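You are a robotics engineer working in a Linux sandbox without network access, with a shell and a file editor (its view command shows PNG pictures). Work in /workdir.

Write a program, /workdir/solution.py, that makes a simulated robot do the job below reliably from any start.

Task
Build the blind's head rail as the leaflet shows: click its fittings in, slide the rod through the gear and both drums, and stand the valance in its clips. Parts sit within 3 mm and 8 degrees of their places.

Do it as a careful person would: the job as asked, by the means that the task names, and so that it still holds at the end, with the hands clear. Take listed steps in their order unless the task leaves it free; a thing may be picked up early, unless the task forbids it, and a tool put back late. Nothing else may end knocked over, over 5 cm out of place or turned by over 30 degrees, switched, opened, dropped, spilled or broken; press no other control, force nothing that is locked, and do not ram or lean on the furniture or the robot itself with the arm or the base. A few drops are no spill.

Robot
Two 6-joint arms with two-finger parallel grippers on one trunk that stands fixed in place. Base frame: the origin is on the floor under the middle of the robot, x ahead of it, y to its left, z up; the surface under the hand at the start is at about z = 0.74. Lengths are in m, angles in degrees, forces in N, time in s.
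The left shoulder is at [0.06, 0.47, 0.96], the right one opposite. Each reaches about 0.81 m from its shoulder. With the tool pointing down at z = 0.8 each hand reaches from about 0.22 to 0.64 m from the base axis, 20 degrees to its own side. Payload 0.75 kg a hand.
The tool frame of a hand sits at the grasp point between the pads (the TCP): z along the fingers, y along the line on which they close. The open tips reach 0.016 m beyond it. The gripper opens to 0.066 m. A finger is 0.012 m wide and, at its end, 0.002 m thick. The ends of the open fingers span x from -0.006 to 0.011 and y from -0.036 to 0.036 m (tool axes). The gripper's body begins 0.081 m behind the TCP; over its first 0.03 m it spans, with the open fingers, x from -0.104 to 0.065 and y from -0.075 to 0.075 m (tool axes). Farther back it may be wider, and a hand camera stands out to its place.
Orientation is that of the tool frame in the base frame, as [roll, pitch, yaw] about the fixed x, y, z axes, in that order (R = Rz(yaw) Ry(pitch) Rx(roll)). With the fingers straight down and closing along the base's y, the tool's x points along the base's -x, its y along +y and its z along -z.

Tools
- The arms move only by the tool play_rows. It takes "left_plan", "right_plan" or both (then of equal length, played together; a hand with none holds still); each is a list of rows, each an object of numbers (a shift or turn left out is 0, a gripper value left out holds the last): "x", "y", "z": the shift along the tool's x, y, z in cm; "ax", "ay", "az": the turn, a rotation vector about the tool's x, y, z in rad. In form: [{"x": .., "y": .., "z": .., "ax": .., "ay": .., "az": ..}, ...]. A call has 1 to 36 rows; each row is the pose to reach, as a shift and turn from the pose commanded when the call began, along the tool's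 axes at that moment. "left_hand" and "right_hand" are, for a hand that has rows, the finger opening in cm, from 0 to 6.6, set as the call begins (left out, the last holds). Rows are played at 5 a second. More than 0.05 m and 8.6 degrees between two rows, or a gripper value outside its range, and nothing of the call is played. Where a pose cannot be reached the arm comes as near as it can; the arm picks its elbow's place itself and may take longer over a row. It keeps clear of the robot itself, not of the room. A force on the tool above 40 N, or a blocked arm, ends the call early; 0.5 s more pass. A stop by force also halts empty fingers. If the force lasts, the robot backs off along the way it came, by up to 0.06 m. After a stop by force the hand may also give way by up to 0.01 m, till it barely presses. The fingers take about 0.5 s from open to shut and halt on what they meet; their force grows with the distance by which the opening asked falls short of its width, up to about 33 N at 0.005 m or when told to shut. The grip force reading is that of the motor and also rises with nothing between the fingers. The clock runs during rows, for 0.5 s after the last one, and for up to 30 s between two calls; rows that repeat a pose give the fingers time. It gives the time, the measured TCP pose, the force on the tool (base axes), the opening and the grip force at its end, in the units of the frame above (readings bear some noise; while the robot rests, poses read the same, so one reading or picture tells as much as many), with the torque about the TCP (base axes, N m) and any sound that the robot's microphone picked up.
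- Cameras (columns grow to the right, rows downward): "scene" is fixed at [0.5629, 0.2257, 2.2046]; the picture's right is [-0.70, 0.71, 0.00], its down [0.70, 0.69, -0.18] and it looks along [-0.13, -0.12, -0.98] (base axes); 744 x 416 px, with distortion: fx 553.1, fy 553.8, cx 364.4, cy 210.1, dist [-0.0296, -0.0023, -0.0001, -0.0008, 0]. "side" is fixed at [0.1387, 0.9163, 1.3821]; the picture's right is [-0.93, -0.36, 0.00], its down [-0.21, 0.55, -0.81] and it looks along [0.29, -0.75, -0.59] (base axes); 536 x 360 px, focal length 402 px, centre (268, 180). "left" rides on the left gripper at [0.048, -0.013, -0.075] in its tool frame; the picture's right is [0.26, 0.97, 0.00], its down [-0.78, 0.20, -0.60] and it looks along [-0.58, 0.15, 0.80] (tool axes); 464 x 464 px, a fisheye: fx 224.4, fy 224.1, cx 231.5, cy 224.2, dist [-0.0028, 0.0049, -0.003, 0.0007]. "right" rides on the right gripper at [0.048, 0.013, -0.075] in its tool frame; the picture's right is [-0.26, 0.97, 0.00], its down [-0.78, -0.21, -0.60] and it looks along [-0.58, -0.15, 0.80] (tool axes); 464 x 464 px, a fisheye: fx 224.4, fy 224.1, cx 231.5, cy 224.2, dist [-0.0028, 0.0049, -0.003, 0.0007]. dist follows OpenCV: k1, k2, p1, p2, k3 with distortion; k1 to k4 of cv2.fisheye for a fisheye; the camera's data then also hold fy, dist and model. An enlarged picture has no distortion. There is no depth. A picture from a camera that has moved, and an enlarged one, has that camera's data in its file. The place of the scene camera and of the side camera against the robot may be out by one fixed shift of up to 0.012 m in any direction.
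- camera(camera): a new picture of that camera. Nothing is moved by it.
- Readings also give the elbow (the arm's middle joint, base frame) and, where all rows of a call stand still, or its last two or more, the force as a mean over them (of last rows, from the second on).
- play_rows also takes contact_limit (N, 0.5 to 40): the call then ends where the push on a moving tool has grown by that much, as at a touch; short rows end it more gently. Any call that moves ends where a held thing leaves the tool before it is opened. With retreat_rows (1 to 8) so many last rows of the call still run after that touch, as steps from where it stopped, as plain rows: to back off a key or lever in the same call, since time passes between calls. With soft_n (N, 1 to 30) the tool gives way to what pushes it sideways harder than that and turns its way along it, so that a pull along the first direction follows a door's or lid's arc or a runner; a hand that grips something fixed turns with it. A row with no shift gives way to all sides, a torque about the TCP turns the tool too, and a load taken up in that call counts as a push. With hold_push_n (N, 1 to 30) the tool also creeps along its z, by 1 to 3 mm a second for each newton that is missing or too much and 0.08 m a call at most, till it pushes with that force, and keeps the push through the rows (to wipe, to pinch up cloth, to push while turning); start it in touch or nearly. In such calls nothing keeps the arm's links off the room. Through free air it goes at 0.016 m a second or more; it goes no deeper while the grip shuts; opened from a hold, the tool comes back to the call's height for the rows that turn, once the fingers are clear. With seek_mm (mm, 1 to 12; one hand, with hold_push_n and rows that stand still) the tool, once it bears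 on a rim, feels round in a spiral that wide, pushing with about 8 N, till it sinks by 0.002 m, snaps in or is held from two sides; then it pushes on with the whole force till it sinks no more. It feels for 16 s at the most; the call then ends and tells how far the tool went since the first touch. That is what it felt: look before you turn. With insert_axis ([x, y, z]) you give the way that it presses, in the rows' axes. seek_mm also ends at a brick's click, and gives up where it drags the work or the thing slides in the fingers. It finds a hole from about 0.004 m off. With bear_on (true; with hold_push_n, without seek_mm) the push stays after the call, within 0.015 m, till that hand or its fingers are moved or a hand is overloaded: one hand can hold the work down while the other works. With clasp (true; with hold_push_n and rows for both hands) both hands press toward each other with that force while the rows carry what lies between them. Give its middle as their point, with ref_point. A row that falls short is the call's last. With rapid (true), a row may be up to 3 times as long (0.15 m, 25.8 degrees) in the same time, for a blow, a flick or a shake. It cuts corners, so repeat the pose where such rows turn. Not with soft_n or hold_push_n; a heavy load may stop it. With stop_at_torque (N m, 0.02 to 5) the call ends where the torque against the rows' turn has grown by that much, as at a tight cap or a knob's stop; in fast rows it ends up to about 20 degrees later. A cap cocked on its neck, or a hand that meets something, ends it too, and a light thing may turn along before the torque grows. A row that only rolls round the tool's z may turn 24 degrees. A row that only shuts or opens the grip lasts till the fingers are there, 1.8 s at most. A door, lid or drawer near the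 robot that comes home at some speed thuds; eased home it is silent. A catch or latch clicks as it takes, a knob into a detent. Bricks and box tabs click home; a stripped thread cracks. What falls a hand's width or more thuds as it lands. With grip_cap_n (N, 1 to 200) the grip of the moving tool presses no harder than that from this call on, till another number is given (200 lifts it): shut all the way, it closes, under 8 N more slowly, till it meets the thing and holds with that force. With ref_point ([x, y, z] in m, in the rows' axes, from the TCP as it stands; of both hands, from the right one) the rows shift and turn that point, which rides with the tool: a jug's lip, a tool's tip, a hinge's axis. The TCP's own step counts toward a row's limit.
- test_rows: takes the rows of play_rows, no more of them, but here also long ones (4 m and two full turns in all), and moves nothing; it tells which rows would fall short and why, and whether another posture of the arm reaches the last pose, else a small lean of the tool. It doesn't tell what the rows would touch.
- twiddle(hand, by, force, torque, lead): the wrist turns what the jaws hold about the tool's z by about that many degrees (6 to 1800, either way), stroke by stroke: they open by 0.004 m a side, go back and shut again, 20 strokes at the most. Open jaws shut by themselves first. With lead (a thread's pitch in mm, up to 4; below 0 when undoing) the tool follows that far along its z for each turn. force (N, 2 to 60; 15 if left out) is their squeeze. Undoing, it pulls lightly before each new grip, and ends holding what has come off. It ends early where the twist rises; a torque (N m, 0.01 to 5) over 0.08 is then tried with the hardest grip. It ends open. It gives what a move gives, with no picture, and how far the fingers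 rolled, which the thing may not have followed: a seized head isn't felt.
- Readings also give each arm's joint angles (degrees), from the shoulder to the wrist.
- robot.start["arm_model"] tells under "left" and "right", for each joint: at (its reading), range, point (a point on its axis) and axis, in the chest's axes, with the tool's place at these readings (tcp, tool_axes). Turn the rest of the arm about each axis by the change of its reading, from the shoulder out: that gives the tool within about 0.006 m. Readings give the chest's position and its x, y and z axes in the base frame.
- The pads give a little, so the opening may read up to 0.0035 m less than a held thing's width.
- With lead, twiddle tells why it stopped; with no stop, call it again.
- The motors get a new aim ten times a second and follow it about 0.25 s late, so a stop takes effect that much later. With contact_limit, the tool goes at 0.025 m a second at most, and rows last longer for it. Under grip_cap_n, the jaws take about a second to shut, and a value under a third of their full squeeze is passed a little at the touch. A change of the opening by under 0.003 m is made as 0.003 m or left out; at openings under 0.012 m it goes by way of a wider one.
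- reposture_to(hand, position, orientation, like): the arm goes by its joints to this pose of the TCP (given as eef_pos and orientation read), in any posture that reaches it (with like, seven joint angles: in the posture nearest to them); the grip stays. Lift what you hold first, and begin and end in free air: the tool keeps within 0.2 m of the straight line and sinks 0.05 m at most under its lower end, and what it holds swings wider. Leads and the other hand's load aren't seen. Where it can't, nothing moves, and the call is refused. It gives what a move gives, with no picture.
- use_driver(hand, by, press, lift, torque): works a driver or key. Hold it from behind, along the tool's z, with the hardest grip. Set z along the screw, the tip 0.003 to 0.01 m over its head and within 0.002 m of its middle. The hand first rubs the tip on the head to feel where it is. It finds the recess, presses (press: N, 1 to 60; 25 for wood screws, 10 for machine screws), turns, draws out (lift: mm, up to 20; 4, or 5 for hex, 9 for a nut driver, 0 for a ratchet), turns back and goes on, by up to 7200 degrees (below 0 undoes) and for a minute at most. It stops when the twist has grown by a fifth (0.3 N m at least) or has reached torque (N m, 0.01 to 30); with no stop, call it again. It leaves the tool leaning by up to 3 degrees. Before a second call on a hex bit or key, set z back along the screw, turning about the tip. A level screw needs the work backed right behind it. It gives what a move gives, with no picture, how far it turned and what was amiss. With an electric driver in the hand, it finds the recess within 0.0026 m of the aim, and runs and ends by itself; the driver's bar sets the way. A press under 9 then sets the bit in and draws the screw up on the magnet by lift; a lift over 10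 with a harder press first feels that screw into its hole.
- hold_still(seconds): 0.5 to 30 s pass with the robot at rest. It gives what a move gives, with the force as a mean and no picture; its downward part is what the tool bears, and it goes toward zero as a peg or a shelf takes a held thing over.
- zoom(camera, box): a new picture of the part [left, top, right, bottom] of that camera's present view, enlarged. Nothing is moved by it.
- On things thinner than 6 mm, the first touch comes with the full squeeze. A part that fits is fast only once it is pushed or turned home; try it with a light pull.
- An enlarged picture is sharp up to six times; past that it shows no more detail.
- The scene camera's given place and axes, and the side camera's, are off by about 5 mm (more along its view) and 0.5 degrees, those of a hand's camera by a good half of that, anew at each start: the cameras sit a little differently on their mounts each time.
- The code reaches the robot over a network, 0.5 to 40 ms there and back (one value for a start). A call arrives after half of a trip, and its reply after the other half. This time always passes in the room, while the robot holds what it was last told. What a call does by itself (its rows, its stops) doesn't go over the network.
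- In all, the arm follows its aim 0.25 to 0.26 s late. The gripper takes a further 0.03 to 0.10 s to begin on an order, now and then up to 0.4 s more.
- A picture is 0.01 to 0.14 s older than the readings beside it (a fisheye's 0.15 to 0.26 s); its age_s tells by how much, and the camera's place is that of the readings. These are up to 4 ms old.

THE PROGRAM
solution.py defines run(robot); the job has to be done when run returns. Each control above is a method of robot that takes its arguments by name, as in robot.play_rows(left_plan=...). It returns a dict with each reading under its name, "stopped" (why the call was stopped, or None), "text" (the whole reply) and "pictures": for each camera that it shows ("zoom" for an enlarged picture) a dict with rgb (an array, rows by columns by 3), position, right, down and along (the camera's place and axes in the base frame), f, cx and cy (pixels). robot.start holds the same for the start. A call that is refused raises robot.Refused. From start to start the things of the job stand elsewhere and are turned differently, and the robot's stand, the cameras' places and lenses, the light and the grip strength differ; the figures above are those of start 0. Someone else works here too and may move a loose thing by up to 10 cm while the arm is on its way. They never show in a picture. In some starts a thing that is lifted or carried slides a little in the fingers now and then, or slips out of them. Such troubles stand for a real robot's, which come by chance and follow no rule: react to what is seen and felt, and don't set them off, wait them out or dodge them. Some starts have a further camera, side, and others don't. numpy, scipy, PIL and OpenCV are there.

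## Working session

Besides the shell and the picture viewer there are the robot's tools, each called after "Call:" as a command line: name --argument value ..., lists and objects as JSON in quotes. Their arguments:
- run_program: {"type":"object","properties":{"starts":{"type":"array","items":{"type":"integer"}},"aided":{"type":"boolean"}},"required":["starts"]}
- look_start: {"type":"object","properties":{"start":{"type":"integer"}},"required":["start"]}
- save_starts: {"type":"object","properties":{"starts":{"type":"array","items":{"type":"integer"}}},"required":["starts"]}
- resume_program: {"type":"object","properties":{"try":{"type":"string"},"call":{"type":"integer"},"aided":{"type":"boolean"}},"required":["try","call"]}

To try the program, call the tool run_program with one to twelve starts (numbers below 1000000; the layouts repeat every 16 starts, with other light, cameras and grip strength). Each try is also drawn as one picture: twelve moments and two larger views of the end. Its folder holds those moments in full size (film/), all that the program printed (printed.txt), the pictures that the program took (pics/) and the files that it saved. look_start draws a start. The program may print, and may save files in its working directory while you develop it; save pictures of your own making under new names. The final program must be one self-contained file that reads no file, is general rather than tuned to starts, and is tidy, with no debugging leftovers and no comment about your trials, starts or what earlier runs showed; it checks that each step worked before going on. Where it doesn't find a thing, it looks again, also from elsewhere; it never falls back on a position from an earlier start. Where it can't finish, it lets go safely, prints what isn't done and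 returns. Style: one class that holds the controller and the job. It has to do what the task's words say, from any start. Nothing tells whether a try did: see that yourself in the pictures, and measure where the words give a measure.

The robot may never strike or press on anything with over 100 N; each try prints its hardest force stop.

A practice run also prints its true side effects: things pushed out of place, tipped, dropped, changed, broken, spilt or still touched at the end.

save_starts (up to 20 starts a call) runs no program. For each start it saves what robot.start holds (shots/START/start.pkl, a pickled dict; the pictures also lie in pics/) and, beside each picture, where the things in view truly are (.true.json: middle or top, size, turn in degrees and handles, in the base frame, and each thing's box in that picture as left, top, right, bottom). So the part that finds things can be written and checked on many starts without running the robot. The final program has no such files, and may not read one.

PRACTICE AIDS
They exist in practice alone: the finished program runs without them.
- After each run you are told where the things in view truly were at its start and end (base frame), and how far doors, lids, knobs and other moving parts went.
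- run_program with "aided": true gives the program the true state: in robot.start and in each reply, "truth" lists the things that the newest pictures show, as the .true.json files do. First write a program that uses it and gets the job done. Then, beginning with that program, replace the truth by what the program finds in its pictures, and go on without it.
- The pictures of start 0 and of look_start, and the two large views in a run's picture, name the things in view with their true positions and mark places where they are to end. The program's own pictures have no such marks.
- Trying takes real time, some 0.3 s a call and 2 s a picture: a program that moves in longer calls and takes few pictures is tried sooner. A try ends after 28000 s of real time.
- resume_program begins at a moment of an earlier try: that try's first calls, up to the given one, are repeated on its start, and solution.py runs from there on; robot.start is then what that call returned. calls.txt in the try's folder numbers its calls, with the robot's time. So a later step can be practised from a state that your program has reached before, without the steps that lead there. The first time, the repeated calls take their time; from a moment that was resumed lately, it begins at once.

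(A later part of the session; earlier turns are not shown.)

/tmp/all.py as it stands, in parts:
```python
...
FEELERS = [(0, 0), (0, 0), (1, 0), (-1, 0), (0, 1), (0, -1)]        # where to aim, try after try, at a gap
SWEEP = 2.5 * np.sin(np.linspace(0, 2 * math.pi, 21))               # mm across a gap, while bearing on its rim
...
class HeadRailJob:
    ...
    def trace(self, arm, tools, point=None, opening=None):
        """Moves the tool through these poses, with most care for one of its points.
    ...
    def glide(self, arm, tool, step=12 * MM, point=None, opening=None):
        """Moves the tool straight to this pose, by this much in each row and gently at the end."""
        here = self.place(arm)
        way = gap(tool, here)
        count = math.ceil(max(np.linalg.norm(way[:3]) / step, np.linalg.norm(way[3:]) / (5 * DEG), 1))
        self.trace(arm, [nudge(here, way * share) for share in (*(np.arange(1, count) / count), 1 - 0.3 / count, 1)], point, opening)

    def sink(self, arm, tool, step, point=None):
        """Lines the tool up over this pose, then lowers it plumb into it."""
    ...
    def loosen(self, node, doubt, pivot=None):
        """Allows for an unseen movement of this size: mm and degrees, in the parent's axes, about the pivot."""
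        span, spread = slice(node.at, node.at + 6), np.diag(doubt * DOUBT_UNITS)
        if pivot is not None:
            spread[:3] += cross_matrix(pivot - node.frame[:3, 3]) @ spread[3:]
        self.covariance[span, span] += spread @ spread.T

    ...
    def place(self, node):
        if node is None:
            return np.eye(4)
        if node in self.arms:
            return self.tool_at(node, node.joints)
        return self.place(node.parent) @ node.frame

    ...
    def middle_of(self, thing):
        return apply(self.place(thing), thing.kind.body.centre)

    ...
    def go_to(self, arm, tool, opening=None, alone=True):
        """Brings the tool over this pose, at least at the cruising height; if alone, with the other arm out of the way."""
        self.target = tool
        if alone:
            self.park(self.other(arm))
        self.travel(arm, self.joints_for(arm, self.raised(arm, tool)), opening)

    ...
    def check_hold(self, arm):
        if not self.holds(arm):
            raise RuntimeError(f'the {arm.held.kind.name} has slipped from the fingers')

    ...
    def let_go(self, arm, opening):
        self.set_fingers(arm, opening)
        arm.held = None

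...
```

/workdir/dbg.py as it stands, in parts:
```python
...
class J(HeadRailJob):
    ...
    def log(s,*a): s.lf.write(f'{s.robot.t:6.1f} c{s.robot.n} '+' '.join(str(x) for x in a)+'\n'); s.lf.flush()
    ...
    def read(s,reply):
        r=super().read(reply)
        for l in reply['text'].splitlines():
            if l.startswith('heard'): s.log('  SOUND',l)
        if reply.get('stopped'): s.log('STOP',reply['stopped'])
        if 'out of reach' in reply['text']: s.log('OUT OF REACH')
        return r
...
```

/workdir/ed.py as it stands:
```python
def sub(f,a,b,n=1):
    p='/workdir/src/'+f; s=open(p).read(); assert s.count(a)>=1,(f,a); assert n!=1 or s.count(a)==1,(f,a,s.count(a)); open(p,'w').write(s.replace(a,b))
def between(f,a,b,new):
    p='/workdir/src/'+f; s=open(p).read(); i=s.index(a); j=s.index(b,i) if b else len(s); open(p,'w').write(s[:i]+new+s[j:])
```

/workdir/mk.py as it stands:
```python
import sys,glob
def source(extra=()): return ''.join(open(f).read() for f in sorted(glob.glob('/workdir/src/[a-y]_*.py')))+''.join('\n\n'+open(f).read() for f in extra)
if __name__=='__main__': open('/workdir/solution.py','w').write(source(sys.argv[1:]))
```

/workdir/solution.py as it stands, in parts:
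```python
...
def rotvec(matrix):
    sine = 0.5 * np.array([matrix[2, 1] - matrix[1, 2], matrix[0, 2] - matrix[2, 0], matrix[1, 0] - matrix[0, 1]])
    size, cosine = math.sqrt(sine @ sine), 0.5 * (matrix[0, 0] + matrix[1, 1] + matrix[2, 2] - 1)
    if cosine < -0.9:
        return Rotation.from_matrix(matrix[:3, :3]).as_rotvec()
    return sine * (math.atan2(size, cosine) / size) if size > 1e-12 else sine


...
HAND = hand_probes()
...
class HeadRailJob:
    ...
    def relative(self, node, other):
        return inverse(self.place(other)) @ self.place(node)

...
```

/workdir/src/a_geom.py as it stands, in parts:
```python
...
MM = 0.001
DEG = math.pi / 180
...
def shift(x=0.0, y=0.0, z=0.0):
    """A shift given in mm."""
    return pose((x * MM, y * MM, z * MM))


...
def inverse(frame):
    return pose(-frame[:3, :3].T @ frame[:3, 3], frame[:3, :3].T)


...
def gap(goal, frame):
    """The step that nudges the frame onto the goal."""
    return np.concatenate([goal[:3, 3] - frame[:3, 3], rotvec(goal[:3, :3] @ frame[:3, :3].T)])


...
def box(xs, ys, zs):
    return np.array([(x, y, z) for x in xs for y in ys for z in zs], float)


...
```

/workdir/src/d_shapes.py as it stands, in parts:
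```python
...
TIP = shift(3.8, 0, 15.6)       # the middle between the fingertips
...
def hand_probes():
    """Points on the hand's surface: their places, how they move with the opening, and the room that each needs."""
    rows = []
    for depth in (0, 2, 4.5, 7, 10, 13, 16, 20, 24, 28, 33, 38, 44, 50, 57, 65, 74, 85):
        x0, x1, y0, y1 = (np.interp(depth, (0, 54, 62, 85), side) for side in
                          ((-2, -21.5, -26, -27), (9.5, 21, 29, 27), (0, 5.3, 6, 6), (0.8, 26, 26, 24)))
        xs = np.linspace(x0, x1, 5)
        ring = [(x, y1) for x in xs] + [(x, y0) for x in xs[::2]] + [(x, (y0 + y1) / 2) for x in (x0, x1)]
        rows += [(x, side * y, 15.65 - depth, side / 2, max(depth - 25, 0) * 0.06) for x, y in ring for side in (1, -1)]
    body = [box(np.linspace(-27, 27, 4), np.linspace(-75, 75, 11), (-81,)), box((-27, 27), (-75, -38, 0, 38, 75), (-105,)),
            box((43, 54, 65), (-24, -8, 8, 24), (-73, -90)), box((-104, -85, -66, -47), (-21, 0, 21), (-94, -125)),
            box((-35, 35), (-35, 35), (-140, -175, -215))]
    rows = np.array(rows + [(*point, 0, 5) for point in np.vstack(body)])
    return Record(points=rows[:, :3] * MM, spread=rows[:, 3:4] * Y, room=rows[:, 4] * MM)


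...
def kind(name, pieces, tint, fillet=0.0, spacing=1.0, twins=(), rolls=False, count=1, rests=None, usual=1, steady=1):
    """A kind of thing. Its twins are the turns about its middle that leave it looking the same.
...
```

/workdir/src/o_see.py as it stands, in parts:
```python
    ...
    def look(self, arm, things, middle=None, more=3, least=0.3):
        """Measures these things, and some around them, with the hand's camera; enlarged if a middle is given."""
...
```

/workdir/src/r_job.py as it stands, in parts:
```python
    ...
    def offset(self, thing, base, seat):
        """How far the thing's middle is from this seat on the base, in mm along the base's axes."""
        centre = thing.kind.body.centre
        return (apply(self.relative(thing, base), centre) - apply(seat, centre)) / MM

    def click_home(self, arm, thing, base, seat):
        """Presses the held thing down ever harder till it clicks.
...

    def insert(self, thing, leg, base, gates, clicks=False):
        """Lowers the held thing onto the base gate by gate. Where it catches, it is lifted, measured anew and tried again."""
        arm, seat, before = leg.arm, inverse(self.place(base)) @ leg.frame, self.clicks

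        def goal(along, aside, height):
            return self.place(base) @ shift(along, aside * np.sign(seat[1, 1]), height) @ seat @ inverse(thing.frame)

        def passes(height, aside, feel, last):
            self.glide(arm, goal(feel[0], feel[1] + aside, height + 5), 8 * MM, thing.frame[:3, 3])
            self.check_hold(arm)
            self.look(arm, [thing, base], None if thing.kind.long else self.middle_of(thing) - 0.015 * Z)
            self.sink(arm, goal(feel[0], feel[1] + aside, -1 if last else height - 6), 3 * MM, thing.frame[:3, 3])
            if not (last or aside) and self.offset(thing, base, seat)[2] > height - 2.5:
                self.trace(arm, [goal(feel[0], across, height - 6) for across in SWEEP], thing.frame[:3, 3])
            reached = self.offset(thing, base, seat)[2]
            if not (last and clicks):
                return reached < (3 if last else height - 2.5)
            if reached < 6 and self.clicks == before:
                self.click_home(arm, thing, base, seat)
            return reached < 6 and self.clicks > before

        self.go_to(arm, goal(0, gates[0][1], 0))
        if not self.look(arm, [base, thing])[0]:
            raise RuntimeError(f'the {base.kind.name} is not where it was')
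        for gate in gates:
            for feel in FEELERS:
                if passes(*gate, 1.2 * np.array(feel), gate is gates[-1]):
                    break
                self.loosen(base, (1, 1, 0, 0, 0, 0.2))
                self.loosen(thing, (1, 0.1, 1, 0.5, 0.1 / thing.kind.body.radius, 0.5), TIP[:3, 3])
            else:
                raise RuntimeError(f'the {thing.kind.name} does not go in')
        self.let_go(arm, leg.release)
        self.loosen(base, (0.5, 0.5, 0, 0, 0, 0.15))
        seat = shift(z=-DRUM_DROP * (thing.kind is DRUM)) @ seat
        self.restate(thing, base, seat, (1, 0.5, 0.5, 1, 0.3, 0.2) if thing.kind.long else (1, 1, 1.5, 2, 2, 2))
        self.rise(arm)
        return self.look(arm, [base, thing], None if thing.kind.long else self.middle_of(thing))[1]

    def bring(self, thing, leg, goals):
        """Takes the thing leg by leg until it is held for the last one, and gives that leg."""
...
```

```bash
cd /workdir && python3 - <<'E'
from ed import *
sub('src/d_shapes.py','''    body = [box(np.linspace(-27, 27, 4), np.linspace(-75, 75, 11), (-81,)), box((-27, 27), (-75, -38, 0, 38, 75), (-105,)),
            box((43, 54, 65), (-24, -8, 8, 24), (-73, -90)), box((-104, -85, -66, -47), (-21, 0, 21), (-94, -125)),
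            box((-35, 35), (-35, 35), (-140, -175, -215))]
''','''    body = [outline(-27, 27, 75, -81), outline(43, 65, 24, -73), outline(-104, -47, 21, -94),
            box((-27, 27), (-75, -38, 0, 38, 75), (-105,)), box((65,), (-24, -8, 8, 24), (-90,)),
            box((-104,), (-21, 0, 21), (-109, -125)), box((-35, 35), (-35, 35), (-140, -175, -215))]
''')
sub('src/d_shapes.py','''the room that each needs."""
    rows = []
''','''the room that each needs."""
    def outline(x0, x1, y, z):
        xs, ys = (np.linspace(low, high, math.ceil((high - low) / 10) + 1) for low, high in ((x0, x1), (-y, y)))
        return np.vstack([box((x0, x1), ys, (z,)), box(xs[1:-1], (-y, y), (z,))])

    rows = []
''')
between('src/r_job.py','    def insert(self','        self.let_go(arm, leg.release)','''    def insert(self, thing, leg, base, gates, clicks=False):
        """Lowers the held thing onto the base gate by gate. Where it catches, it is lifted, measured anew and tried again."""
        arm, seat, before = leg.arm, inverse(self.place(base)) @ leg.frame, self.clicks

        def goal(along, aside, height):
            return self.place(base) @ shift(along, aside * np.sign(seat[1, 1]), height) @ seat @ inverse(thing.frame)

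        def reached():
            return self.offset(thing, base, seat)[2]

        def passes(height, aside, feel, last):
            self.glide(arm, goal(feel[0], feel[1] + aside, height + 5), 8 * MM, thing.frame[:3, 3])
            self.check_hold(arm)
            self.look(arm, [thing, base], None if thing.kind.long else self.middle_of(thing) - 0.015 * Z)
            if np.linalg.norm(gap(goal(0, 0, 0), self.place(arm))[3:]) > 10 * DEG:
                return False
            self.sink(arm, goal(feel[0], feel[1] + aside, -1 if last else height - 6), 3 * MM, thing.frame[:3, 3])
            if not (last or aside) and reached() > height - 3:
                self.trace(arm, [goal(feel[0], across, height - 6) for across in SWEEP], thing.frame[:3, 3])
                return reached() < height - 4.3
            if not (last and clicks):
                return reached() < (3 if last else height - 2.5)
            if reached() < 6 and self.clicks == before:
                self.click_home(arm, thing, base, seat)
            return reached() < 6 and self.clicks > before

        self.go_to(arm, goal(0, gates[0][1], 0))
        if not self.look(arm, [base, thing])[0]:
            raise RuntimeError(f'the {base.kind.name} is not where it was')
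        stage, misses = 0, [0] * len(gates)
        while stage < len(gates):
            if passes(*gates[stage], 1.2 * np.array(FEELERS[misses[stage]]), stage == len(gates) - 1):
                stage += 1
                continue
            misses[stage] += 1
            if misses[stage] == len(FEELERS):
                raise RuntimeError(f'the {thing.kind.name} does not go in')
            if reached() > gates[stage][0] + 4.5:
                stage = 0
            self.loosen(base, (1, 1, 0, 0, 0, 0.2))
            self.loosen(thing, (1, 0.1, 1, 0.5, 0.1 / thing.kind.body.radius, 0.5), TIP[:3, 3])
''')
E
sed -n '/def insert/,/def bring/p' src/r_job.py; cat ed.py; sed -n '/^def gap/,/^$/p' src/a_geom.py; cat x13.py; cat src/o_see.py
```

```text
    def insert(self, thing, leg, base, gates, clicks=False):
        """Lowers the held thing onto the base gate by gate. Where it catches, it is lifted, measured anew and tried again."""
        arm, seat, before = leg.arm, inverse(self.place(base)) @ leg.frame, self.clicks

        def goal(along, aside, height):
            return self.place(base) @ shift(along, aside * np.sign(seat[1, 1]), height) @ seat @ inverse(thing.frame)

        def passes(height, aside, feel, last):
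            self.glide(arm, goal(feel[0], feel[1] + aside, height + 5), 8 * MM, thing.frame[:3, 3])
            self.check_hold(arm)
            self.look(arm, [thing, base], None if thing.kind.long else self.middle_of(thing) - 0.015 * Z)
            self.sink(arm, goal(feel[0], feel[1] + aside, -1 if last else height - 6), 3 * MM, thing.frame[:3, 3])
            if not (last or aside) and self.offset(thing, base, seat)[2] > height - 2.5:
                self.trace(arm, [goal(feel[0], across, height - 6) for across in SWEEP], thing.frame[:3, 3])
            reached = self.offset(thing, base, seat)[2]
            if not (last and clicks):
                return reached < (3 if last else height - 2.5)
            if reached < 6 and self.clicks == before:
                self.click_home(arm, thing, base, seat)
            return reached < 6 and self.clicks > before

        self.go_to(arm, goal(0, gates[0][1], 0))
        if not self.look(arm, [base, thing])[0]:
            raise RuntimeError(f'the {base.kind.name} is not where it was')
        for gate in gates:
            for feel in FEELERS:
                if passes(*gate, 1.2 * np.array(feel), gate is gates[-1]):
                    break
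                self.loosen(base, (1, 1, 0, 0, 0, 0.2))
                self.loosen(thing, (1, 0.1, 1, 0.5, 0.1 / thing.kind.body.radius, 0.5), TIP[:3, 3])
            else:
                raise RuntimeError(f'the {thing.kind.name} does not go in')
        self.let_go(arm, leg.release)
        self.loosen(base, (0.5, 0.5, 0, 0, 0, 0.15))
        seat = shift(z=-DRUM_DROP * (thing.kind is DRUM)) @ seat
        self.restate(thing, base, seat, (1, 0.5, 0.5, 1, 0.3, 0.2) if thing.kind.long else (1, 1, 1.5, 2, 2, 2))
        self.rise(arm)
        return self.look(arm, [base, thing], None if thing.kind.long else self.middle_of(thing))[1]

    def bring(self, thing, leg, goals):
def sub(f,a,b,n=1):
    p='/workdir/src/'+f; s=open(p).read(); assert s.count(a)>=1,(f,a); assert n!=1 or s.count(a)==1,(f,a,s.count(a)); open(p,'w').write(s.replace(a,b))
def between(f,a,b,new):
    p='/workdir/src/'+f; s=open(p).read(); i=s.index(a); j=s.index(b,i) if b else len(s); open(p,'w').write(s[:i]+new+s[j:])
def gap(goal, frame):
    """The step that nudges the frame onto the goal."""
    return np.concatenate([goal[:3, 3] - frame[:3, 3], rotvec(goal[:3, :3] @ frame[:3, :3].T)])

def run(robot):
    j=J(robot); t0=time.time()
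    try:
        j.prepare(); j.checkpoint('prep')
        for k in (9,10): j.carry_out(STEPS[k]); j.checkpoint(f's{k}')
        for arm in j.arms: j.park(arm)
        j.log('DONE')
    except Exception: j.log(traceback.format_exc())
    j.log('real',time.time()-t0,'cpu',time.process_time())

    # ------------------------------------------------------------ looking

    def snap(self, camera, box=None):
        if box is None:
            return self.read(self.robot.camera(camera=camera))['pictures'][camera]
        return self.read(self.robot.zoom(camera=camera, box=[int(side) for side in box]))['pictures']['zoom']

    def close_up(self, arm, middle):
        """An enlarged picture from the hand's camera around this point."""
        point, size = apply(inverse(self.place(arm.camera)), middle), np.array(arm.lens['rgb'].shape[1::-1])
        part = size * np.clip(0.12 / np.linalg.norm(point), 0.2, 0.5)
        corner = np.clip(project(arm.lens, point) - part / 2, 0, size - part)
        return self.snap(arm.name, (*corner, *(corner + part)))

    def look(self, arm, things, middle=None, more=3, least=0.3):
        """Measures these things, and some around them, with the hand's camera; enlarged if a middle is given."""
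        picture = self.snap(arm.name) if middle is None else self.close_up(arm, middle)
        if not arm.held and arm.finger_views < 12:
            arm.finger_views += 1
            self.measure(picture, arm.camera, self.fingers(arm))
        others = [thing for thing in self.things if thing not in things and not thing.lost and thing.kind is not LEAFLET]
        shown = np.array([self.in_view(picture, arm.camera, thing) for thing in others])
        together = things + [others[k] for k in np.argsort(-shown)[:more] if shown[k] > 80]
        for thing in things:
            behind = [other for other in together if other is not thing and other.kind.long and thing.parent in self.arms]
            self.notice_shift(self.without(picture, arm.camera, behind), arm.camera, thing)
        good = self.measure(picture, arm.camera, together, least) if together else []
        self.disturbed |= any(other.parent is None and other.found < 0.12 for other in together[len(things):])
        return good[:len(things)]

    def without(self, picture, camera, things):
        """The picture with the edges of these things dulled, so that they aren't taken for another's."""
        fit, faint = self.fit(picture, camera, things) if things else None, prepare(picture)['faint'].copy()
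        for frame, edges in zip(fit.frames, fit.samples) if fit else ():
            strokes = project(picture, apply(frame, edges.points[:, None] + edges.along[:, None] * [[-2 * MM], [2 * MM]]))
            cv2.polylines(faint, list(np.rint(strokes).astype(np.int32)), False, 300, 3)
        return dict(picture, faint=faint)

    def notice_shift(self, picture, camera, thing):
        """Lets the thing's pose go if the picture shows it clearly better some way off: slid in the fingers, or pushed."""
        expected, before = self.fit(picture, camera, [thing]), self.covariance.copy()
        if expected is None or expected.amount[0] < 25:
            return
        spin = 0.2 / thing.kind.body.radius
        if thing.parent in self.arms:
            self.loosen(thing, (3, 0.2, 3, 0.5, 4 + spin / 2, 0.5), TIP[:3, 3])
        else:
            self.loosen(thing, (5, 5, 0, 0, 0, spin))
        moved = self.fit(picture, camera, [thing])
        if moved is not None and moved.found[0] > max(expected.found[0] + 0.08, 0.35) and moved.amount[0] > 0.7 * expected.amount[0]:
            self.learn(moved, [True])
        else:
            self.covariance = before

    def watch_end(self, valance):
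        """Measures the valance on the rail lengthwise, by where its bright top ends. Tells whether that end shows."""
        arm, along = self.hover_over(apply(self.place(self.rail), (-0.18, -0.02, 0))), np.arange(-30, 30, 0.25)
        line = box((along - 225) * np.sign(valance.frame[0, 0]), (0,), (52,)) * MM
        end = apply(self.place(valance), line.mean(0))
        if not all(self.look(arm, [self.rail, valance], end)):
            return False
        picture = prepare(self.close_up(arm, end))
        light = np.log(sample(picture['smooth'], project(picture, apply(self.relative(valance, arm.camera), line))).mean(1) + 4)
        steps = light[12:] - light[:-12]
        self.restate(valance, self.rail, shift(along[steps.argmax() + 6]) @ valance.frame, (0.7, 0.3, 0.3, 0.5, 0.1, 0.1))
        return steps.max() > 0.25

    def calibrate(self, arm):
        """Looks at the work from several sides, which shows how far the arm is from its readings."""
        for along, reach, height, roll, pitch, spin in CALIBRATION_VIEWS:
            facing = self.viewpoint(arm, apply(self.place(self.rail), (along * arm.side, 0, 0)), reach, height)
            self.go_to(arm, facing @ turn(Y, pitch) @ turn(X, -roll) @ turn(Z, spin))
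            self.look(arm, [], more=10)

    # ------------------------------------------------------------ searching

    @staticmethod
    def viewpoint(arm, point, reach=0.55, height=0.15):
        """The pose in which the hand looks down on this point past its fingers, or toward it if it is out of reach."""
        x, y, _ = point - arm.chain.shoulder
        return (pose((*arm.chain.shoulder[:2], TABLE + height)) @ turn(Z, math.atan2(y, x) / DEG)
                @ pose(np.clip(math.hypot(x, y) + 0.03, 0.25, reach) * X) @ DOWN)

    def hover_over(self, point):
        """Brings the nearer hand's camera over this point, and gives that arm."""
        arm = self.arms[int(point[1] < 0)]
        self.go_to(arm, self.viewpoint(arm, point), None if arm.held else OPEN)
        return arm

    def scene_view(self, area):
        """The table from above, with this area of it taken in enlarged pictures."""
        whole = self.snap('scene')
        camera, size = camera_pose(whole), np.array(whole['rgb'].shape[1::-1])
        pixels = project(whole, apply(inverse(camera), box(np.arange(*area[:2], 0.01), np.arange(*area[2:], 0.01), (TABLE + 0.01,))))
        pixels, pictures = pixels[((pixels > 0) & (pixels < size)).all(1)], [whole]
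        tile = size * min(GRAIN * whole['f'] / (camera[2, 3] - TABLE), 1)

        def corners(values, k):
            count = math.ceil((np.ptp(values) + 6) / (tile[k] - 6))
            return np.clip(np.linspace(values.min() - 3, values.max() + 3 - tile[k], count), 0, size[k] - tile[k])

        for top in corners(pixels[:, 1], 1) if len(pixels) else ():
            for left in corners(pixels[np.abs(pixels[:, 1] - top - tile[1] / 2) <= tile[1] / 2 + 4, 0], 0):
                pictures.append(self.snap('scene', (left, top, left + tile[0], top + tile[1])))
        return overhead([(picture, camera_pose(picture)) for picture in pictures], WORK_AREA)

    def take_note(self, thing, seen, camera):
        """Takes over a sighting. Of the poses that look alike, the one nearest to the thing's last is meant.

        A rod or valance that shows in line with one of its slots is in that slot.
        """
        doubt = (2, 2, 3, 8, 8, 3) if seen.leaning else (2, 1, 0.1, 0.1, 0.1, 0.3) if seen.kind.long else (0.8, 0.8, 0.1, 0.1, 0.1, 2)
        twin = max(thing.kind.twins if thing.kind is PLATE else LEVEL,
                   key=lambda twin: np.trace((inverse(self.place(thing)) @ seen.frame @ twin)[:3, :3]))
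        self.sighted(thing, camera, seen.frame @ twin, doubt)
        thing.lost = False
        for base, slot in ((self.thing_of(base), slot) for kind, base, slot in SLOTS if kind is thing.kind):
            ends = apply(inverse(slot) @ self.relative(thing, base), box((-0.12, 0.12), (0,), (0,)))
            if not base.lost and np.abs(ends[:, 1]).max() < 0.008:
                self.restate(thing, base, pose(ends[:, 0].mean() * X) @ slot, (4, 1.5, 0.3, 0.1, 0.2, 0.4))

    def refind(self, view, things, hidden):
        """Finds these things anew in the scene camera's view. Those that it doesn't show are left as they were."""
        things, known = list(things), self.obstacles(things + hidden)
        sightings = find_things(view, self.place(self.scene), [thing.kind for thing in things], known)
        pairs = [(np.linalg.norm(self.middle_of(thing) - apply(seen.frame, seen.kind.body.centre)), seen, thing)
                 for seen in sightings for thing in things if thing.kind is seen.kind]
        while pairs:
            distance, seen, thing = min(pairs, key=lambda pair: pair[0])
            pairs = [pair for pair in pairs if pair[1] is not seen and pair[2] is not thing]
            if thing.lost or (0.008 < distance < 0.15 and seen.merit > 1.8):
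                self.take_note(thing, seen, self.scene)

    def survey(self):
        """Takes both arms out of the way and finds all loose things with the scene camera, the large ones first."""
        for arm in self.arms:
            self.park(arm)
        view, rest = self.scene_view((0.17, 0.78, -0.42, 0.8)), self.thing_of(REST)
        first, self.disturbed = rest.lost, False
        self.refind(view, [self.rail, self.thing_of(BOARD), rest], self.things)
        for kind, _, frame in SLOTS[:2] if first and not rest.lost else ():
            self.restate(self.thing_of(kind), rest, frame, (1.5, 1.5, 0.3, 0.1, 0.2, 0.4))
            self.thing_of(kind).lost = False
        small = [thing for thing in self.things if thing.kind in FITTINGS and (thing.parent is None or thing.lost)]
        self.refind(view, [thing for thing in self.things if thing.lost and thing.kind in (LEAFLET, ROD, VALANCE)], small)
        self.refind(view, small, [])

    def inspect(self, thing, spot):
        """Looks closely for the thing around this spot, in whatever way it may lie. Tells whether it is there.

        A thing whose place is known, but hidden from the hand's camera, is left as it is.
        """
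        arm = self.hover_over(spot)
        if not thing.lost and self.in_view(arm.lens, arm.camera, thing) < 60:
            return True
        thing.lost = True
        self.look(arm, [])
        camera, reach = self.place(arm.camera), 0.12 + thing.kind.body.radius
        view = overhead([(self.snap(arm.name), camera), (self.close_up(arm, spot), camera)],
                        (spot[0] - reach, spot[0] + reach, spot[1] - reach, spot[1] + reach))
        for seen in find_things(view, camera_pose(view), [thing.kind], self.screens(arm.camera)):
            self.take_note(thing, seen, arm.camera)
            thing.lost = not self.look(arm, [thing], self.middle_of(thing), least=0.38)[0]
        return not thing.lost

    def search(self, thing):
        """Looks for the thing where it was last, then where the scene camera shows it, then all over the table.

        The scene camera is enough for a long thing, of which a hand's camera shows only a part.
        """
        last = self.middle_of(thing) * (1, 1, 0) + TABLE * Z
        if not thing.kind.long and self.inspect(thing, last):
            return
        self.survey()
        if not thing.lost and (thing.kind.long or self.inspect(thing, self.middle_of(thing))):
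            return
        spots = box((0.3, 0.46, 0.62), np.arange(-0.3, 0.6, 0.175), (TABLE,))
        if not any(self.inspect(thing, spot) for spot in spots[np.argsort(np.linalg.norm(spots - last, axis=1))]):
            self.survey()
            if thing.lost:
                raise RuntimeError(f'the {thing.kind.name} is nowhere to be seen')Traceback (most recent call last):
  File "<stdin>", line 2, in <module>
  File "/workdir/ed.py", line 2, in sub
    p='/workdir/src/'+f; s=open(p).read(); assert s.count(a)>=1,(f,a); assert n!=1 or s.count(a)==1,(f,a,s.count(a)); open(p,'w').write(s.replace(a,b))
                           ~~~~^^^
FileNotFoundError: [Errno 2] No such file or directory: '/workdir/src/src/d_shapes.py'
```

```bash
cd /workdir && python3 - <<'E'
from ed import *
sub('d_shapes.py','''    body = [box(np.linspace(-27, 27, 4), np.linspace(-75, 75, 11), (-81,)), box((-27, 27), (-75, -38, 0, 38, 75), (-105,)),
            box((43, 54, 65), (-24, -8, 8, 24), (-73, -90)), box((-104, -85, -66, -47), (-21, 0, 21), (-94, -125)),
            box((-35, 35), (-35, 35), (-140, -175, -215))]
''','''    body = [outline(-27, 27, 75, -81), outline(43, 65, 24, -73), outline(-104, -47, 21, -94),
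            box((-27, 27), (-75, -38, 0, 38, 75), (-105,)), box((65,), (-24, -8, 8, 24), (-90,)),
            box((-104,), (-21, 0, 21), (-109, -125)), box((-35, 35), (-35, 35), (-140, -175, -215))]
''')
sub('d_shapes.py','''the room that each needs."""
    rows = []
''','''the room that each needs."""
    def outline(x0, x1, y, z):
        xs, ys = (np.linspace(low, high, math.ceil((high - low) / 10) + 1) for low, high in ((x0, x1), (-y, y)))
        return np.vstack([box((x0, x1), ys, (z,)), box(xs[1:-1], (-y, y), (z,))])

    rows = []
''')
between('r_job.py','    def insert(self','        self.let_go(arm, leg.release)','''    def insert(self, thing, leg, base, gates, clicks=False):
        """Lowers the held thing onto the base gate by gate. Where it catches, it is lifted, measured anew and tried again."""
        arm, seat, before = leg.arm, inverse(self.place(base)) @ leg.frame, self.clicks

        def goal(along, aside, height):
            return self.place(base) @ shift(along, aside * np.sign(seat[1, 1]), height) @ seat @ inverse(thing.frame)

        def reached():
            return self.offset(thing, base, seat)[2]

        def passes(height, aside, feel, last):
            self.glide(arm, goal(feel[0], feel[1] + aside, height + 5), 8 * MM, thing.frame[:3, 3])
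            self.check_hold(arm)
            self.look(arm, [thing, base], None if thing.kind.long else self.middle_of(thing) - 0.015 * Z)
            if np.linalg.norm(gap(goal(0, 0, 0), self.place(arm))[3:]) > 10 * DEG:
                return False
            self.sink(arm, goal(feel[0], feel[1] + aside, -1 if last else height - 6), 3 * MM, thing.frame[:3, 3])
            if not (last or aside) and reached() > height - 3:
                self.trace(arm, [goal(feel[0], across, height - 6) for across in SWEEP], thing.frame[:3, 3])
                return reached() < height - 4.3
            if not (last and clicks):
                return reached() < (3 if last else height - 2.5)
            if reached() < 6 and self.clicks == before:
                self.click_home(arm, thing, base, seat)
            return reached() < 6 and self.clicks > before

        self.go_to(arm, goal(0, gates[0][1], 0))
        if not self.look(arm, [base, thing])[0]:
            raise RuntimeError(f'the {base.kind.name} is not where it was')
        stage, misses = 0, [0] * len(gates)
        while stage < len(gates):
            if passes(*gates[stage], 1.2 * np.array(FEELERS[misses[stage]]), stage == len(gates) - 1):
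                stage += 1
                continue
            misses[stage] += 1
            if misses[stage] == len(FEELERS):
                raise RuntimeError(f'the {thing.kind.name} does not go in')
            if reached() > gates[stage][0] + 4.5:
                stage = 0
            self.loosen(base, (1, 1, 0, 0, 0, 0.2))
            self.loosen(thing, (1, 0.1, 1, 0.5, 0.1 / thing.kind.body.radius, 0.5), TIP[:3, 3])
''')
E
cat dbg.py; cat src/y_run.py; cat src/n_know.py
```

```text
import pickle,time,traceback,os,io,sys
np.set_printoptions(precision=1,suppress=True,linewidth=200)
KN={k.name:k for k in FITTINGS+[RAIL,BOARD,REST,LEAFLET,ROD,VALANCE]}
KN.update({s.name:s for s in STEPS})
class Proxy:
    def __init__(s,robot): s.r=robot; s.n=0; s.start=robot.start; s.Refused=robot.Refused; s.t=0; s.f=open('calls.log','w'); s.truth=None
    def __getattr__(s,name):
        def call(**k):
            r=getattr(s.r,name)(**k); s.n+=1; s.t=r.get('time',s.t); s.truth=r.get('truth',s.truth)
            s.f.write(f'--- {s.n} {name}\n'+r['text']+'\n'); s.f.flush(); return r
        return call
def short(t): return t.kind.name.split()[-1][:4] if hasattr(t.kind,'name') else 'fing'
class J(HeadRailJob):
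    save_pics=True
    def log(s,*a): s.lf.write(f'{s.robot.t:6.1f} c{s.robot.n} '+' '.join(str(x) for x in a)+'\n'); s.lf.flush()
    def __init__(s,robot):
        s.lf=open('log.txt','w'); s.npic=0; os.makedirs('ov',exist_ok=True); super().__init__(Proxy(robot))
    def read(s,reply):
        r=super().read(reply)
        for l in reply['text'].splitlines():
            if l.startswith('heard'): s.log('  SOUND',l)
        if reply.get('stopped'): s.log('STOP',reply['stopped'])
        if 'out of reach' in reply['text']: s.log('OUT OF REACH')
        return r
    def measure(s,picture,camera,things,*a,**k):
        before=[s.relative(t,camera) for t in things]; g=super().measure(picture,camera,things,*a,**k)
        if things and things[0].at is None: return g
        s.npic+=1; C=s.place(camera)
        s.log(f'  look{s.npic}',' '.join(f'{short(t)}{getattr(t,"found",0)*100:.0f}'+(f'{C[:3,:3]@gap(s.relative(t,camera),b)[:3]/MM}' if k<2 else '') for k,(t,b) in enumerate(zip(things,before))))
        if s.save_pics:
            items=[(t.kind.body,s.relative(t,camera)) for t in things]+[(b,inverse(C)@f) for b,f in s.screens(camera,things)]
            im=(255*(np.clip(picture['rgb'][...,::-1],0,255)/255.)**0.75).astype(np.uint8); im=cv2.resize(im,None,fx=2,fy=2,interpolation=cv2.INTER_CUBIC)
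            for k in range(len(things)):
                e=edge_samples(picture,items,k,4,1500)
                for u,v in (project(picture,apply(items[k][1],e.points))+0.5)*2-0.5: cv2.circle(im,(int(u*16),int(v*16)),14,[(0,255,0),(0,0,255),(255,0,255),(0,255,255),(255,255,0)][k%5],-1,cv2.LINE_AA,4)
            cv2.imwrite(f'ov/{s.npic:03d}.jpg',im)
        return g
    def err(s,arm,tool): return gap(s.place(arm)@TIP,tool@TIP)/DOUBT_UNITS
    def notice_shift(s,picture,camera,thing):
        b=thing.frame.copy(); super().notice_shift(picture,camera,thing)
        if not np.array_equal(b,thing.frame): s.log('  SHIFT',short(thing),'held' if thing.parent in s.arms else '',gap(thing.frame,b)/DOUBT_UNITS)
    def sink(s,arm,tool,*a,**k):
        n=s.robot.n; e=s.err(arm,tool); super().sink(arm,tool,*a,**k); s.log('  sink',s.robot.n-n,e[:3],'->',s.err(arm,tool),round(arm.drag[1]/DEG,2))
    def set_fingers(s,arm,o): super().set_fingers(arm,o); s.log(f'  fingers {o/MM:.1f} -> {arm.width/MM:.1f}')
    def bear_down(s,arm,force,*a,**k):
        T=s.place(arm); r=super().bear_down(arm,force,*a,**k); s.log('  bear',force,s.err(arm,T)); return r
    def pick(s,thing,leg):
        s.log('PICK',short(thing),leg.arm.name,f'w{leg.width/MM:.0f} o{leg.opening/MM:.0f} tw{np.linalg.norm(leg.twist)/DEG:.0f} legs{leg.legs} cost{leg.cost:.1f}',s.middle_of(thing)/MM,'z',(s.place(thing)@leg.grip)[:3,2]*10); super().pick(thing,leg)
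        s.log('  in hand',gap(inverse(TIP)@thing.frame@leg.grip@TIP,np.eye(4))/DOUBT_UNITS)
    def put_down(s,thing,leg): s.log('PUT',short(thing),leg.frame[:3,3]/MM); super().put_down(thing,leg)
    def offset(s,thing,base,seat):
        r=super().offset(thing,base,seat); s.log('  offset',r,rotvec(s.relative(thing,base)[:3,:3]@seat[:3,:3].T)/DEG); return r
    def make_room(s,thing,goals): s.log('MAKE ROOM',short(thing)); super().make_room(thing,goals)
    def shift_rail(s): s.log('RAIL at',s.place(s.rail)[:3,3]/MM); super().shift_rail(); s.log('RAIL now',s.place(s.rail)[:3,3]/MM)
    def insert(s,thing,leg,*a):
        s.log('INSERT',short(thing),'on',short(a[0]),f'release{leg.release/MM:.0f}','z',(leg.frame@inverse(thing.frame))[:3,2]*10); r=super().insert(thing,leg,*a); s.log('  seated',r,thing.frame[:3,3]/MM,rotvec(thing.frame[:3,:3])/DEG); return r
    def slide(s,arm,tip,*a):
        r=super().slide(arm,tip,*a); s.log('  slide',round(tip),apply(s.relative(arm.held,s.rail),ROD_TIP*MM*X)/MM,rotvec(s.relative(arm.held,s.rail)[:3,:3])/DEG); return r
    def watch_rod(s,arm):
        super().watch_rod(arm); s.log('  watched',apply(s.relative(arm.held,s.rail),ROD_TIP*MM*X)/MM)
    def push_rod(s,rod,home):
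        s.log('PUSH',round(s.rod_tip(rod),1)); s.pushing=True
        try: super().push_rod(rod,home)
        finally: s.pushing=False
    def glide(s,arm,tool,*a,**k):
        super().glide(arm,tool,*a,**k)
        if getattr(s,'pushing',0): B=inverse(s.place(s.rail)); s.log('  glide',arm.name,(B@tool@TIP)[:3,3]/MM,'->',(B@s.place(arm)@TIP)[:3,3]/MM)
    def hold_rail(s,arm):
        super().hold_rail(arm); T=s.relative(arm,s.rail)@TIP; s.log('HOLD',T[:3,3]/MM,'z',T[:3,2]*10)
    def locate_rail(s,arm):
        b=s.place(s.rail); super().locate_rail(arm); s.log('  rail moved',gap(s.place(s.rail),b)/DOUBT_UNITS)
    def survey(s):
        s.log('SURVEY'); super().survey(); s.log('  lost',[short(t) for t in s.things if t.lost])
    def take_note(s,thing,seen,camera):
        if s.robot.t>40: s.log('  NOTE',short(thing),s.middle_of(thing)/MM,'->',apply(seen.frame,seen.kind.body.centre)/MM,'up',seen.frame[2,:3],f'f{seen.found:.2f} c{seen.colour:.2f} m{seen.merit:.1f}')
        super().take_note(thing,seen,camera)
    def inspect(s,thing,spot):
        s.log('INSPECT',short(thing),spot/MM); r=super().inspect(thing,spot); s.log('  ->',r); return r
    def recover(s): s.log('TROUBLE',getattr(s,'last','')); super().recover()
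    def fit_part(s,step):
        try: return super().fit_part(step)
        except Exception as e: s.last=str(e); raise
    def fit_rod(s,step):
        try: return super().fit_rod(step)
        except Exception as e: s.last=str(e); raise
    def fit(s,picture,camera,things):
        s.nfit=getattr(s,'nfit',0)+1; return super().fit(picture,camera,things)
    def snap(s,camera,box=None):
        p=super().snap(camera,box); os.makedirs('raw',exist_ok=True); cv2.imwrite(f'raw/{s.robot.n:04d}.png',p['rgb'][...,::-1])
        node=s.scene if camera=='scene' else s.arms[camera=='right'].camera
        if node is not s.scene:
            with open(f'raw/{s.robot.n:04d}.pkl','wb') as f: s.pickler(f).dump(dict({k:v for k,v in s.__dict__.items() if k not in('robot','lf','table_marks')},shot=({k:v for k,v in p.items() if k!='rgb'},node)))
        return p
    def pickler(s,f):
        for a in s.arms: a.lens=dict(a.lens,rgb=np.zeros(a.lens['rgb'].shape[:2]+(0,)))
        class P(pickle.Pickler):
            def persistent_id(p,o): return next((n for n,k in KN.items() if k is o),None) if isinstance(o,Record) else None
        return P(f)
    def checkpoint(s,name):
        with open(f'ck_{name}.pkl','wb') as f: s.pickler(f).dump({k:v for k,v in s.__dict__.items() if k not in('robot','lf')})
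        s.log('CHECKPOINT',name,'rail',s.place(s.rail)[:3,3]/MM)
    def restore(s,fn):
        class U(pickle.Unpickler):
            def persistent_load(p,n): return KN[n]
        s.__dict__.update(U(open(fn,'rb')).load())
        for a in s.arms: a.bearing=getattr(a,'bearing',False)
        s.mishaps=[]; s.target=DOWN
    def press(s,arm,tools,force):
        s.log('PRESS',arm.name,(tools[0]@TIP)[:3,3]/MM,force)
        try: super().press(arm,tools,force)
        except Exception as e: s.log('  press failed',e); raise
        T=s.relative(arm,s.rail)@TIP; s.log('  pressed at',T[:3,3]/MM,'z',T[:3,2]*10)

    # ------------------------------------------------------------ the whole job

    def shift_rail(self):
        """Slides the empty rail a little way along the table, if its seats are at the edge of the arms' reach."""
        move, start = self.rail_move(), self.place(self.rail)
        leg = None if move is None else self.plan(self.rail, [pose(move) @ start])
        if leg:
            self.grasp(self.rail, leg)
            try:
                self.glide(leg.arm, pose(move) @ self.place(leg.arm), 4 * MM)
            finally:
                self.let_go(leg.arm, leg.release)
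                self.sighted(self.rail, leg.arm.camera, pose(move) @ start, (3, 3, 0.1, 0.1, 0.1, 1.5))
                self.rise(leg.arm)
            self.look(leg.arm, [self.rail])

    def prepare(self):
        for arm in self.arms:
            self.take_over(arm)
        self.survey()
        if self.rail.lost:
            self.search(self.rail)
        self.table_marks = np.vstack([apply(frame, body.corners) for body, frame in self.obstacles()[:-1]])
        for arm in self.arms:
            self.calibrate(arm)
        self.shift_rail()

    def latch_again(self):
        """If a latch was heard to open, presses on the fitted parts, the nearest first, till it is heard to shut."""
        fitted = [thing for thing in self.things if thing.step and thing.step.clicks]
        for thing in sorted(fitted, key=lambda thing: np.linalg.norm(self.middle_of(thing) - self.target[:3, 3])):
            if self.clicks < len(fitted):
                arm = min(self.arms, key=lambda arm: np.linalg.norm(self.middle_of(thing) - arm.chain.shoulder))
                corners = apply(thing.step.seat, thing.kind.body.corners) / MM
                self.park(self.other(arm))
                with contextlib.suppress(RuntimeError):
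                    self.press(arm, presses([corners[corners[:, 2] > corners[:, 2].max() - 0.1].mean(0)]), 28)
        if self.clicks < len(fitted):
            print('A latch was heard to open, and no click tells that it has shut again.')
        self.clicks = len(fitted)

    def is_done(self, step):
        return any(thing.step is step for thing in self.things)

    def carry_out(self, step):
        """Does one step of the leaflet. After a trouble it tidies up, looks at the table afresh and tries again."""
        self.mishaps = []
        for tries in range(12):
            try:
                if tries:
                    self.recover()
                    self.disturbed |= not any(thing.lost for thing in self.things if thing.kind is step.kind)
                if self.disturbed:
                    self.survey()
                if self.rail.lost:
                    self.search(self.rail)
                if not self.is_done(step):
                    (self.fit_rod if step.kind is ROD else self.fit_part)(step)
                return self.latch_again()
            except (RuntimeError, self.robot.Refused) as trouble:
                print(f'While fitting {step.name}: {trouble}.')
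                self.mishaps.append(self.target)
        raise RuntimeError(f'{step.name} could not be fitted')

    def run(self):
        try:
            self.prepare()
            for step in STEPS:
                self.carry_out(step)
        except Exception as trouble:
            print(f'Giving up: {trouble}.')
        for _ in range(3):
            try:
                self.recover()
                for arm in self.arms:
                    self.park(arm)
                break
            except Exception as trouble:
                print(f'While clearing the hands: {trouble}.')
        undone = [step.name for step in STEPS if not self.is_done(step)]
        print(f'Not done: {", ".join(undone)}.' if undone else 'The head rail is built.')


def run(robot):
    HeadRailJob(robot).run()

    # ------------------------------------------------------------ knowing where things are
    #
    # One Kalman filter holds the arms' joint errors, the cameras' places and the things' poses. Cameras and things
    # are nodes: each has a frame in its parent, which is the room (None), an arm's tool or another thing.

    def grow(self, spreads):
        """Adds independent errors to the filter and gives the index of the first."""
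        at = len(self.covariance)
        self.covariance = np.pad(self.covariance, (0, len(spreads)))
        self.covariance[at:, at:] = np.diag(np.square(spreads))
        return at

    def add_node(self, frame, parent, doubt, **more):
        self.nodes.append(Record(at=self.grow(doubt * DOUBT_UNITS), frame=frame, parent=parent, **more))
        return self.nodes[-1]

    def loosen(self, node, doubt, pivot=None):
        """Allows for an unseen movement of this size: mm and degrees, in the parent's axes, about the pivot."""
        span, spread = slice(node.at, node.at + 6), np.diag(doubt * DOUBT_UNITS)
        if pivot is not None:
            spread[:3] += cross_matrix(pivot - node.frame[:3, 3]) @ spread[3:]
        self.covariance[span, span] += spread @ spread.T

    def note_joints(self, arm, q):
        """Takes new joint readings. A joint that has moved has taken up its play anew."""
        kept = np.exp(-np.abs(q - arm.joints) / (3 * DEG))
        offsets, play, foot = np.split(arm.at + np.arange(15), [6, 12])
        arm.errors[6:12] *= kept
        self.covariance[play] *= kept[:, None]
        self.covariance[:, play] *= kept
        self.covariance[play, play] += (1 - kept ** 2) * JOINT_PLAY ** 2
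        self.covariance[offsets, offsets] += np.abs(q - arm.joints) * (0.03 * DEG) ** 2
        self.covariance[foot, foot] += np.abs(q - arm.joints)[:5].sum() * (0.2 * MM) ** 2
        arm.joints = q

    @staticmethod
    def footing(arm):
        """How the whole arm stands apart from where it is said to."""
        return nudge(pose(arm.chain.shoulder), arm.errors[12:]) @ pose(-arm.chain.shoulder)

    def tool_at(self, arm, q):
        """Where the tool truly is at these joint readings."""
        return self.footing(arm) @ forward(arm.chain, q + arm.errors[:6] + arm.errors[6:12])

    def joints_for(self, arm, tools):
        """The joint readings at which the tool truly has these poses."""
        return solve_joints(arm.chain, inverse(self.footing(arm)) @ tools) - arm.errors[:6] - arm.errors[6:12]

    def place(self, node):
        if node is None:
            return np.eye(4)
        if node in self.arms:
            return self.tool_at(node, node.joints)
        return self.place(node.parent) @ node.frame

    def rates(self, node, point):
        """How the filter's errors nudge a frame at this point that rides on the node."""
        out = np.zeros((6, len(self.covariance)))
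        while node is not None and node not in self.arms:
            if node.at is not None:
                parent = self.place(node.parent)
                out[:, node.at:node.at + 6] = np.kron(np.eye(2), parent[:3, :3])
                out[:3, node.at + 3:node.at + 6] = cross_matrix(apply(parent, node.frame[:3, 3]) - point) @ parent[:3, :3]
            node = node.parent
        if node is not None:
            out[:, node.at:node.at + 12] = np.tile(joint_rates(node.chain, node.joints + node.errors[:6], point), 2)
            out[:, node.at + 12:node.at + 18] = np.eye(6)
            out[:3, node.at + 15:node.at + 18] = cross_matrix(node.chain.shoulder - point)
        return out

    def relative_rates(self, node, other):
        """How the filter's errors nudge the node as seen from the other one."""
        point = self.place(node)[:3, 3]
        return np.kron(np.eye(2), self.place(other)[:3, :3].T) @ (self.rates(node, point) - self.rates(other, point))

    def relative(self, node, other):
        return inverse(self.place(other)) @ self.place(node)

    def thing_of(self, kind):
        return next(thing for thing in self.things if thing.kind is kind)

    def middle_of(self, thing):
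        return apply(self.place(thing), thing.kind.body.centre)

    def restate(self, thing, parent, frame, doubt, rates=None):
        """Gives the thing this pose in the parent; its errors are rates @ the filter's errors, plus the doubt."""
        span = slice(thing.at, thing.at + 6)
        rates = np.zeros((6, len(self.covariance))) if rates is None else rates
        thing.frame, thing.parent = frame, parent
        self.covariance[span] = rates @ self.covariance
        self.covariance[:, span] = self.covariance @ rates.T
        self.loosen(thing, doubt)

    def attach(self, thing, parent, doubt):
        """From now on the thing rides on this parent."""
        self.restate(thing, parent, self.relative(thing, parent), doubt, self.relative_rates(thing, parent))

    def sighted(self, thing, camera, frame, doubt):
        """The camera has shown the thing lying on the table in this pose, so the camera's errors are in it."""
        middle = apply(frame, thing.kind.body.centre)
        ray, keep = middle - self.place(camera)[:3, 3], np.diag([1.0, 1, 1, 0, 0, 1])
        keep[:3, 2] -= ray / ray[2]
        self.restate(thing, None, frame, doubt, keep @ self.rates(camera, middle))

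    def update(self, rates, information, pull):
        """Takes in a measurement of rates @ errors, given by its information and its pull."""
        spread = self.covariance @ rates.T
        gain = spread @ np.linalg.inv(np.eye(len(rates)) + information @ rates @ spread)
        step = gain @ pull
        self.covariance -= gain @ information @ spread.T
        self.covariance = (self.covariance + self.covariance.T) / 2
        for arm in self.arms:
            arm.errors += step[arm.at:arm.at + 18]
        for node in self.nodes:
            node.frame = nudge(node.frame, step[node.at:node.at + 6])

    # ------------------------------------------------------------ measuring in pictures

    def fingers(self, arm):
        return [Record(side=side, at=None, parent=arm, frame=pose(side * arm.width / 2 * Y), kind=Record(body=body))
                for side, body in zip((1, -1), FINGERS)]

    def screens(self, camera, but=()):
        """All that may hide a thing from this camera, as (body, pose in the room)."""
        found = [(thing.kind.body, self.place(thing)) for thing in self.things if thing not in but and not thing.lost]
        for arm in self.arms:
            if camera.parent is arm:
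                found.append((PALM, self.place(arm)))
                for finger, root in zip(self.fingers(arm), FINGER_ROOTS):
                    found += [(body, self.place(finger)) for body in (root, finger.kind.body)
                              if all(body is not thing.kind.body for thing in but)]
        return found + [(PLATFORM, np.eye(4))]

    def fit(self, picture, camera, things):
        """Fits these things together to the picture, within what the filter allows. Nothing is learnt yet."""
        back = inverse(self.place(camera))
        rates = np.vstack([self.relative_rates(thing, camera) for thing in things])
        floor = np.concatenate([np.repeat([0.12 * MM + 0.0006 * np.linalg.norm(self.relative(thing, camera)[:3, 3]),
                                           0.1 * MM / thing.kind.body.radius], 3) for thing in things]) ** 2
        sizes, axes = np.linalg.eigh(1.5 * rates @ self.covariance @ rates.T + np.diag(floor))
        items = [(thing.kind.body, back @ self.place(thing)) for thing in things]
        fit = fit_edges(picture, items + [(body, back @ frame) for body, frame in self.screens(camera, things)],
                        len(things), axes * np.sqrt(sizes))
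        if fit is not None:
            fit.rates, fit.floor = rates, floor
            fit.step = np.concatenate([gap(frame, item[1]) for frame, item in zip(fit.frames, items)])
        return fit

    def learn(self, fit, good):
        """Takes the fitted poses of the good things into the filter."""
        used = np.repeat(good, 6)
        information = fit.information * np.outer(used, used)
        soften = np.linalg.inv(np.eye(len(used)) + information * fit.floor)
        self.update(fit.rates, soften @ information, soften @ (fit.gradient * used + information @ fit.step))

    def in_view(self, picture, camera, thing):
        """How many pixels of this thing's edges the picture should show."""
        back = inverse(self.place(camera))
        items = [(thing.kind.body, self.place(thing))] + self.screens(camera, [thing])
        return 5 * edge_samples(picture, [(body, back @ frame) for body, frame in items], 0, 5.0, 400).weight.sum()

    def measure(self, picture, camera, things, least=0.3):
        """Measures these things together. Tells for each whether the picture shows it where it is expected.

        Less is asked of the rod, whose shiny sides fade into what is behind them.
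        """
        fit = self.fit(picture, camera, things)
        if fit is None:
            return np.zeros(len(things), bool)
        good = (fit.found > [least / 2 if thing.kind is ROD else least for thing in things]) & (fit.amount > 15)
        self.learn(fit, good)
        for thing, found in zip(things, fit.found):
            thing.found = found
        return good
```

```bash
cd /workdir && python3 - <<'E'
from ed import *
s=open('dbg.py').read()
s=s.replace("""r=super().offset(thing,base,seat); s.log('  offset',r,rotvec(s.relative(thing,base)[:3,:3]@seat[:3,:3].T)/DEG); return r""","""r=super().offset(thing,base,seat)
        if getattr(s,'off_n',0)!=s.robot.n: s.off_n=s.robot.n; s.log('  offset',r,rotvec(s.relative(thing,base)[:3,:3]@seat[:3,:3].T)/DEG)
        return r""")
open('dbg.py','w').write(s)
E
python3 mk.py dbg.py x13.py && python3 -c "
import solution as S; print(len(S.HAND.points))"
```

```text
472
```

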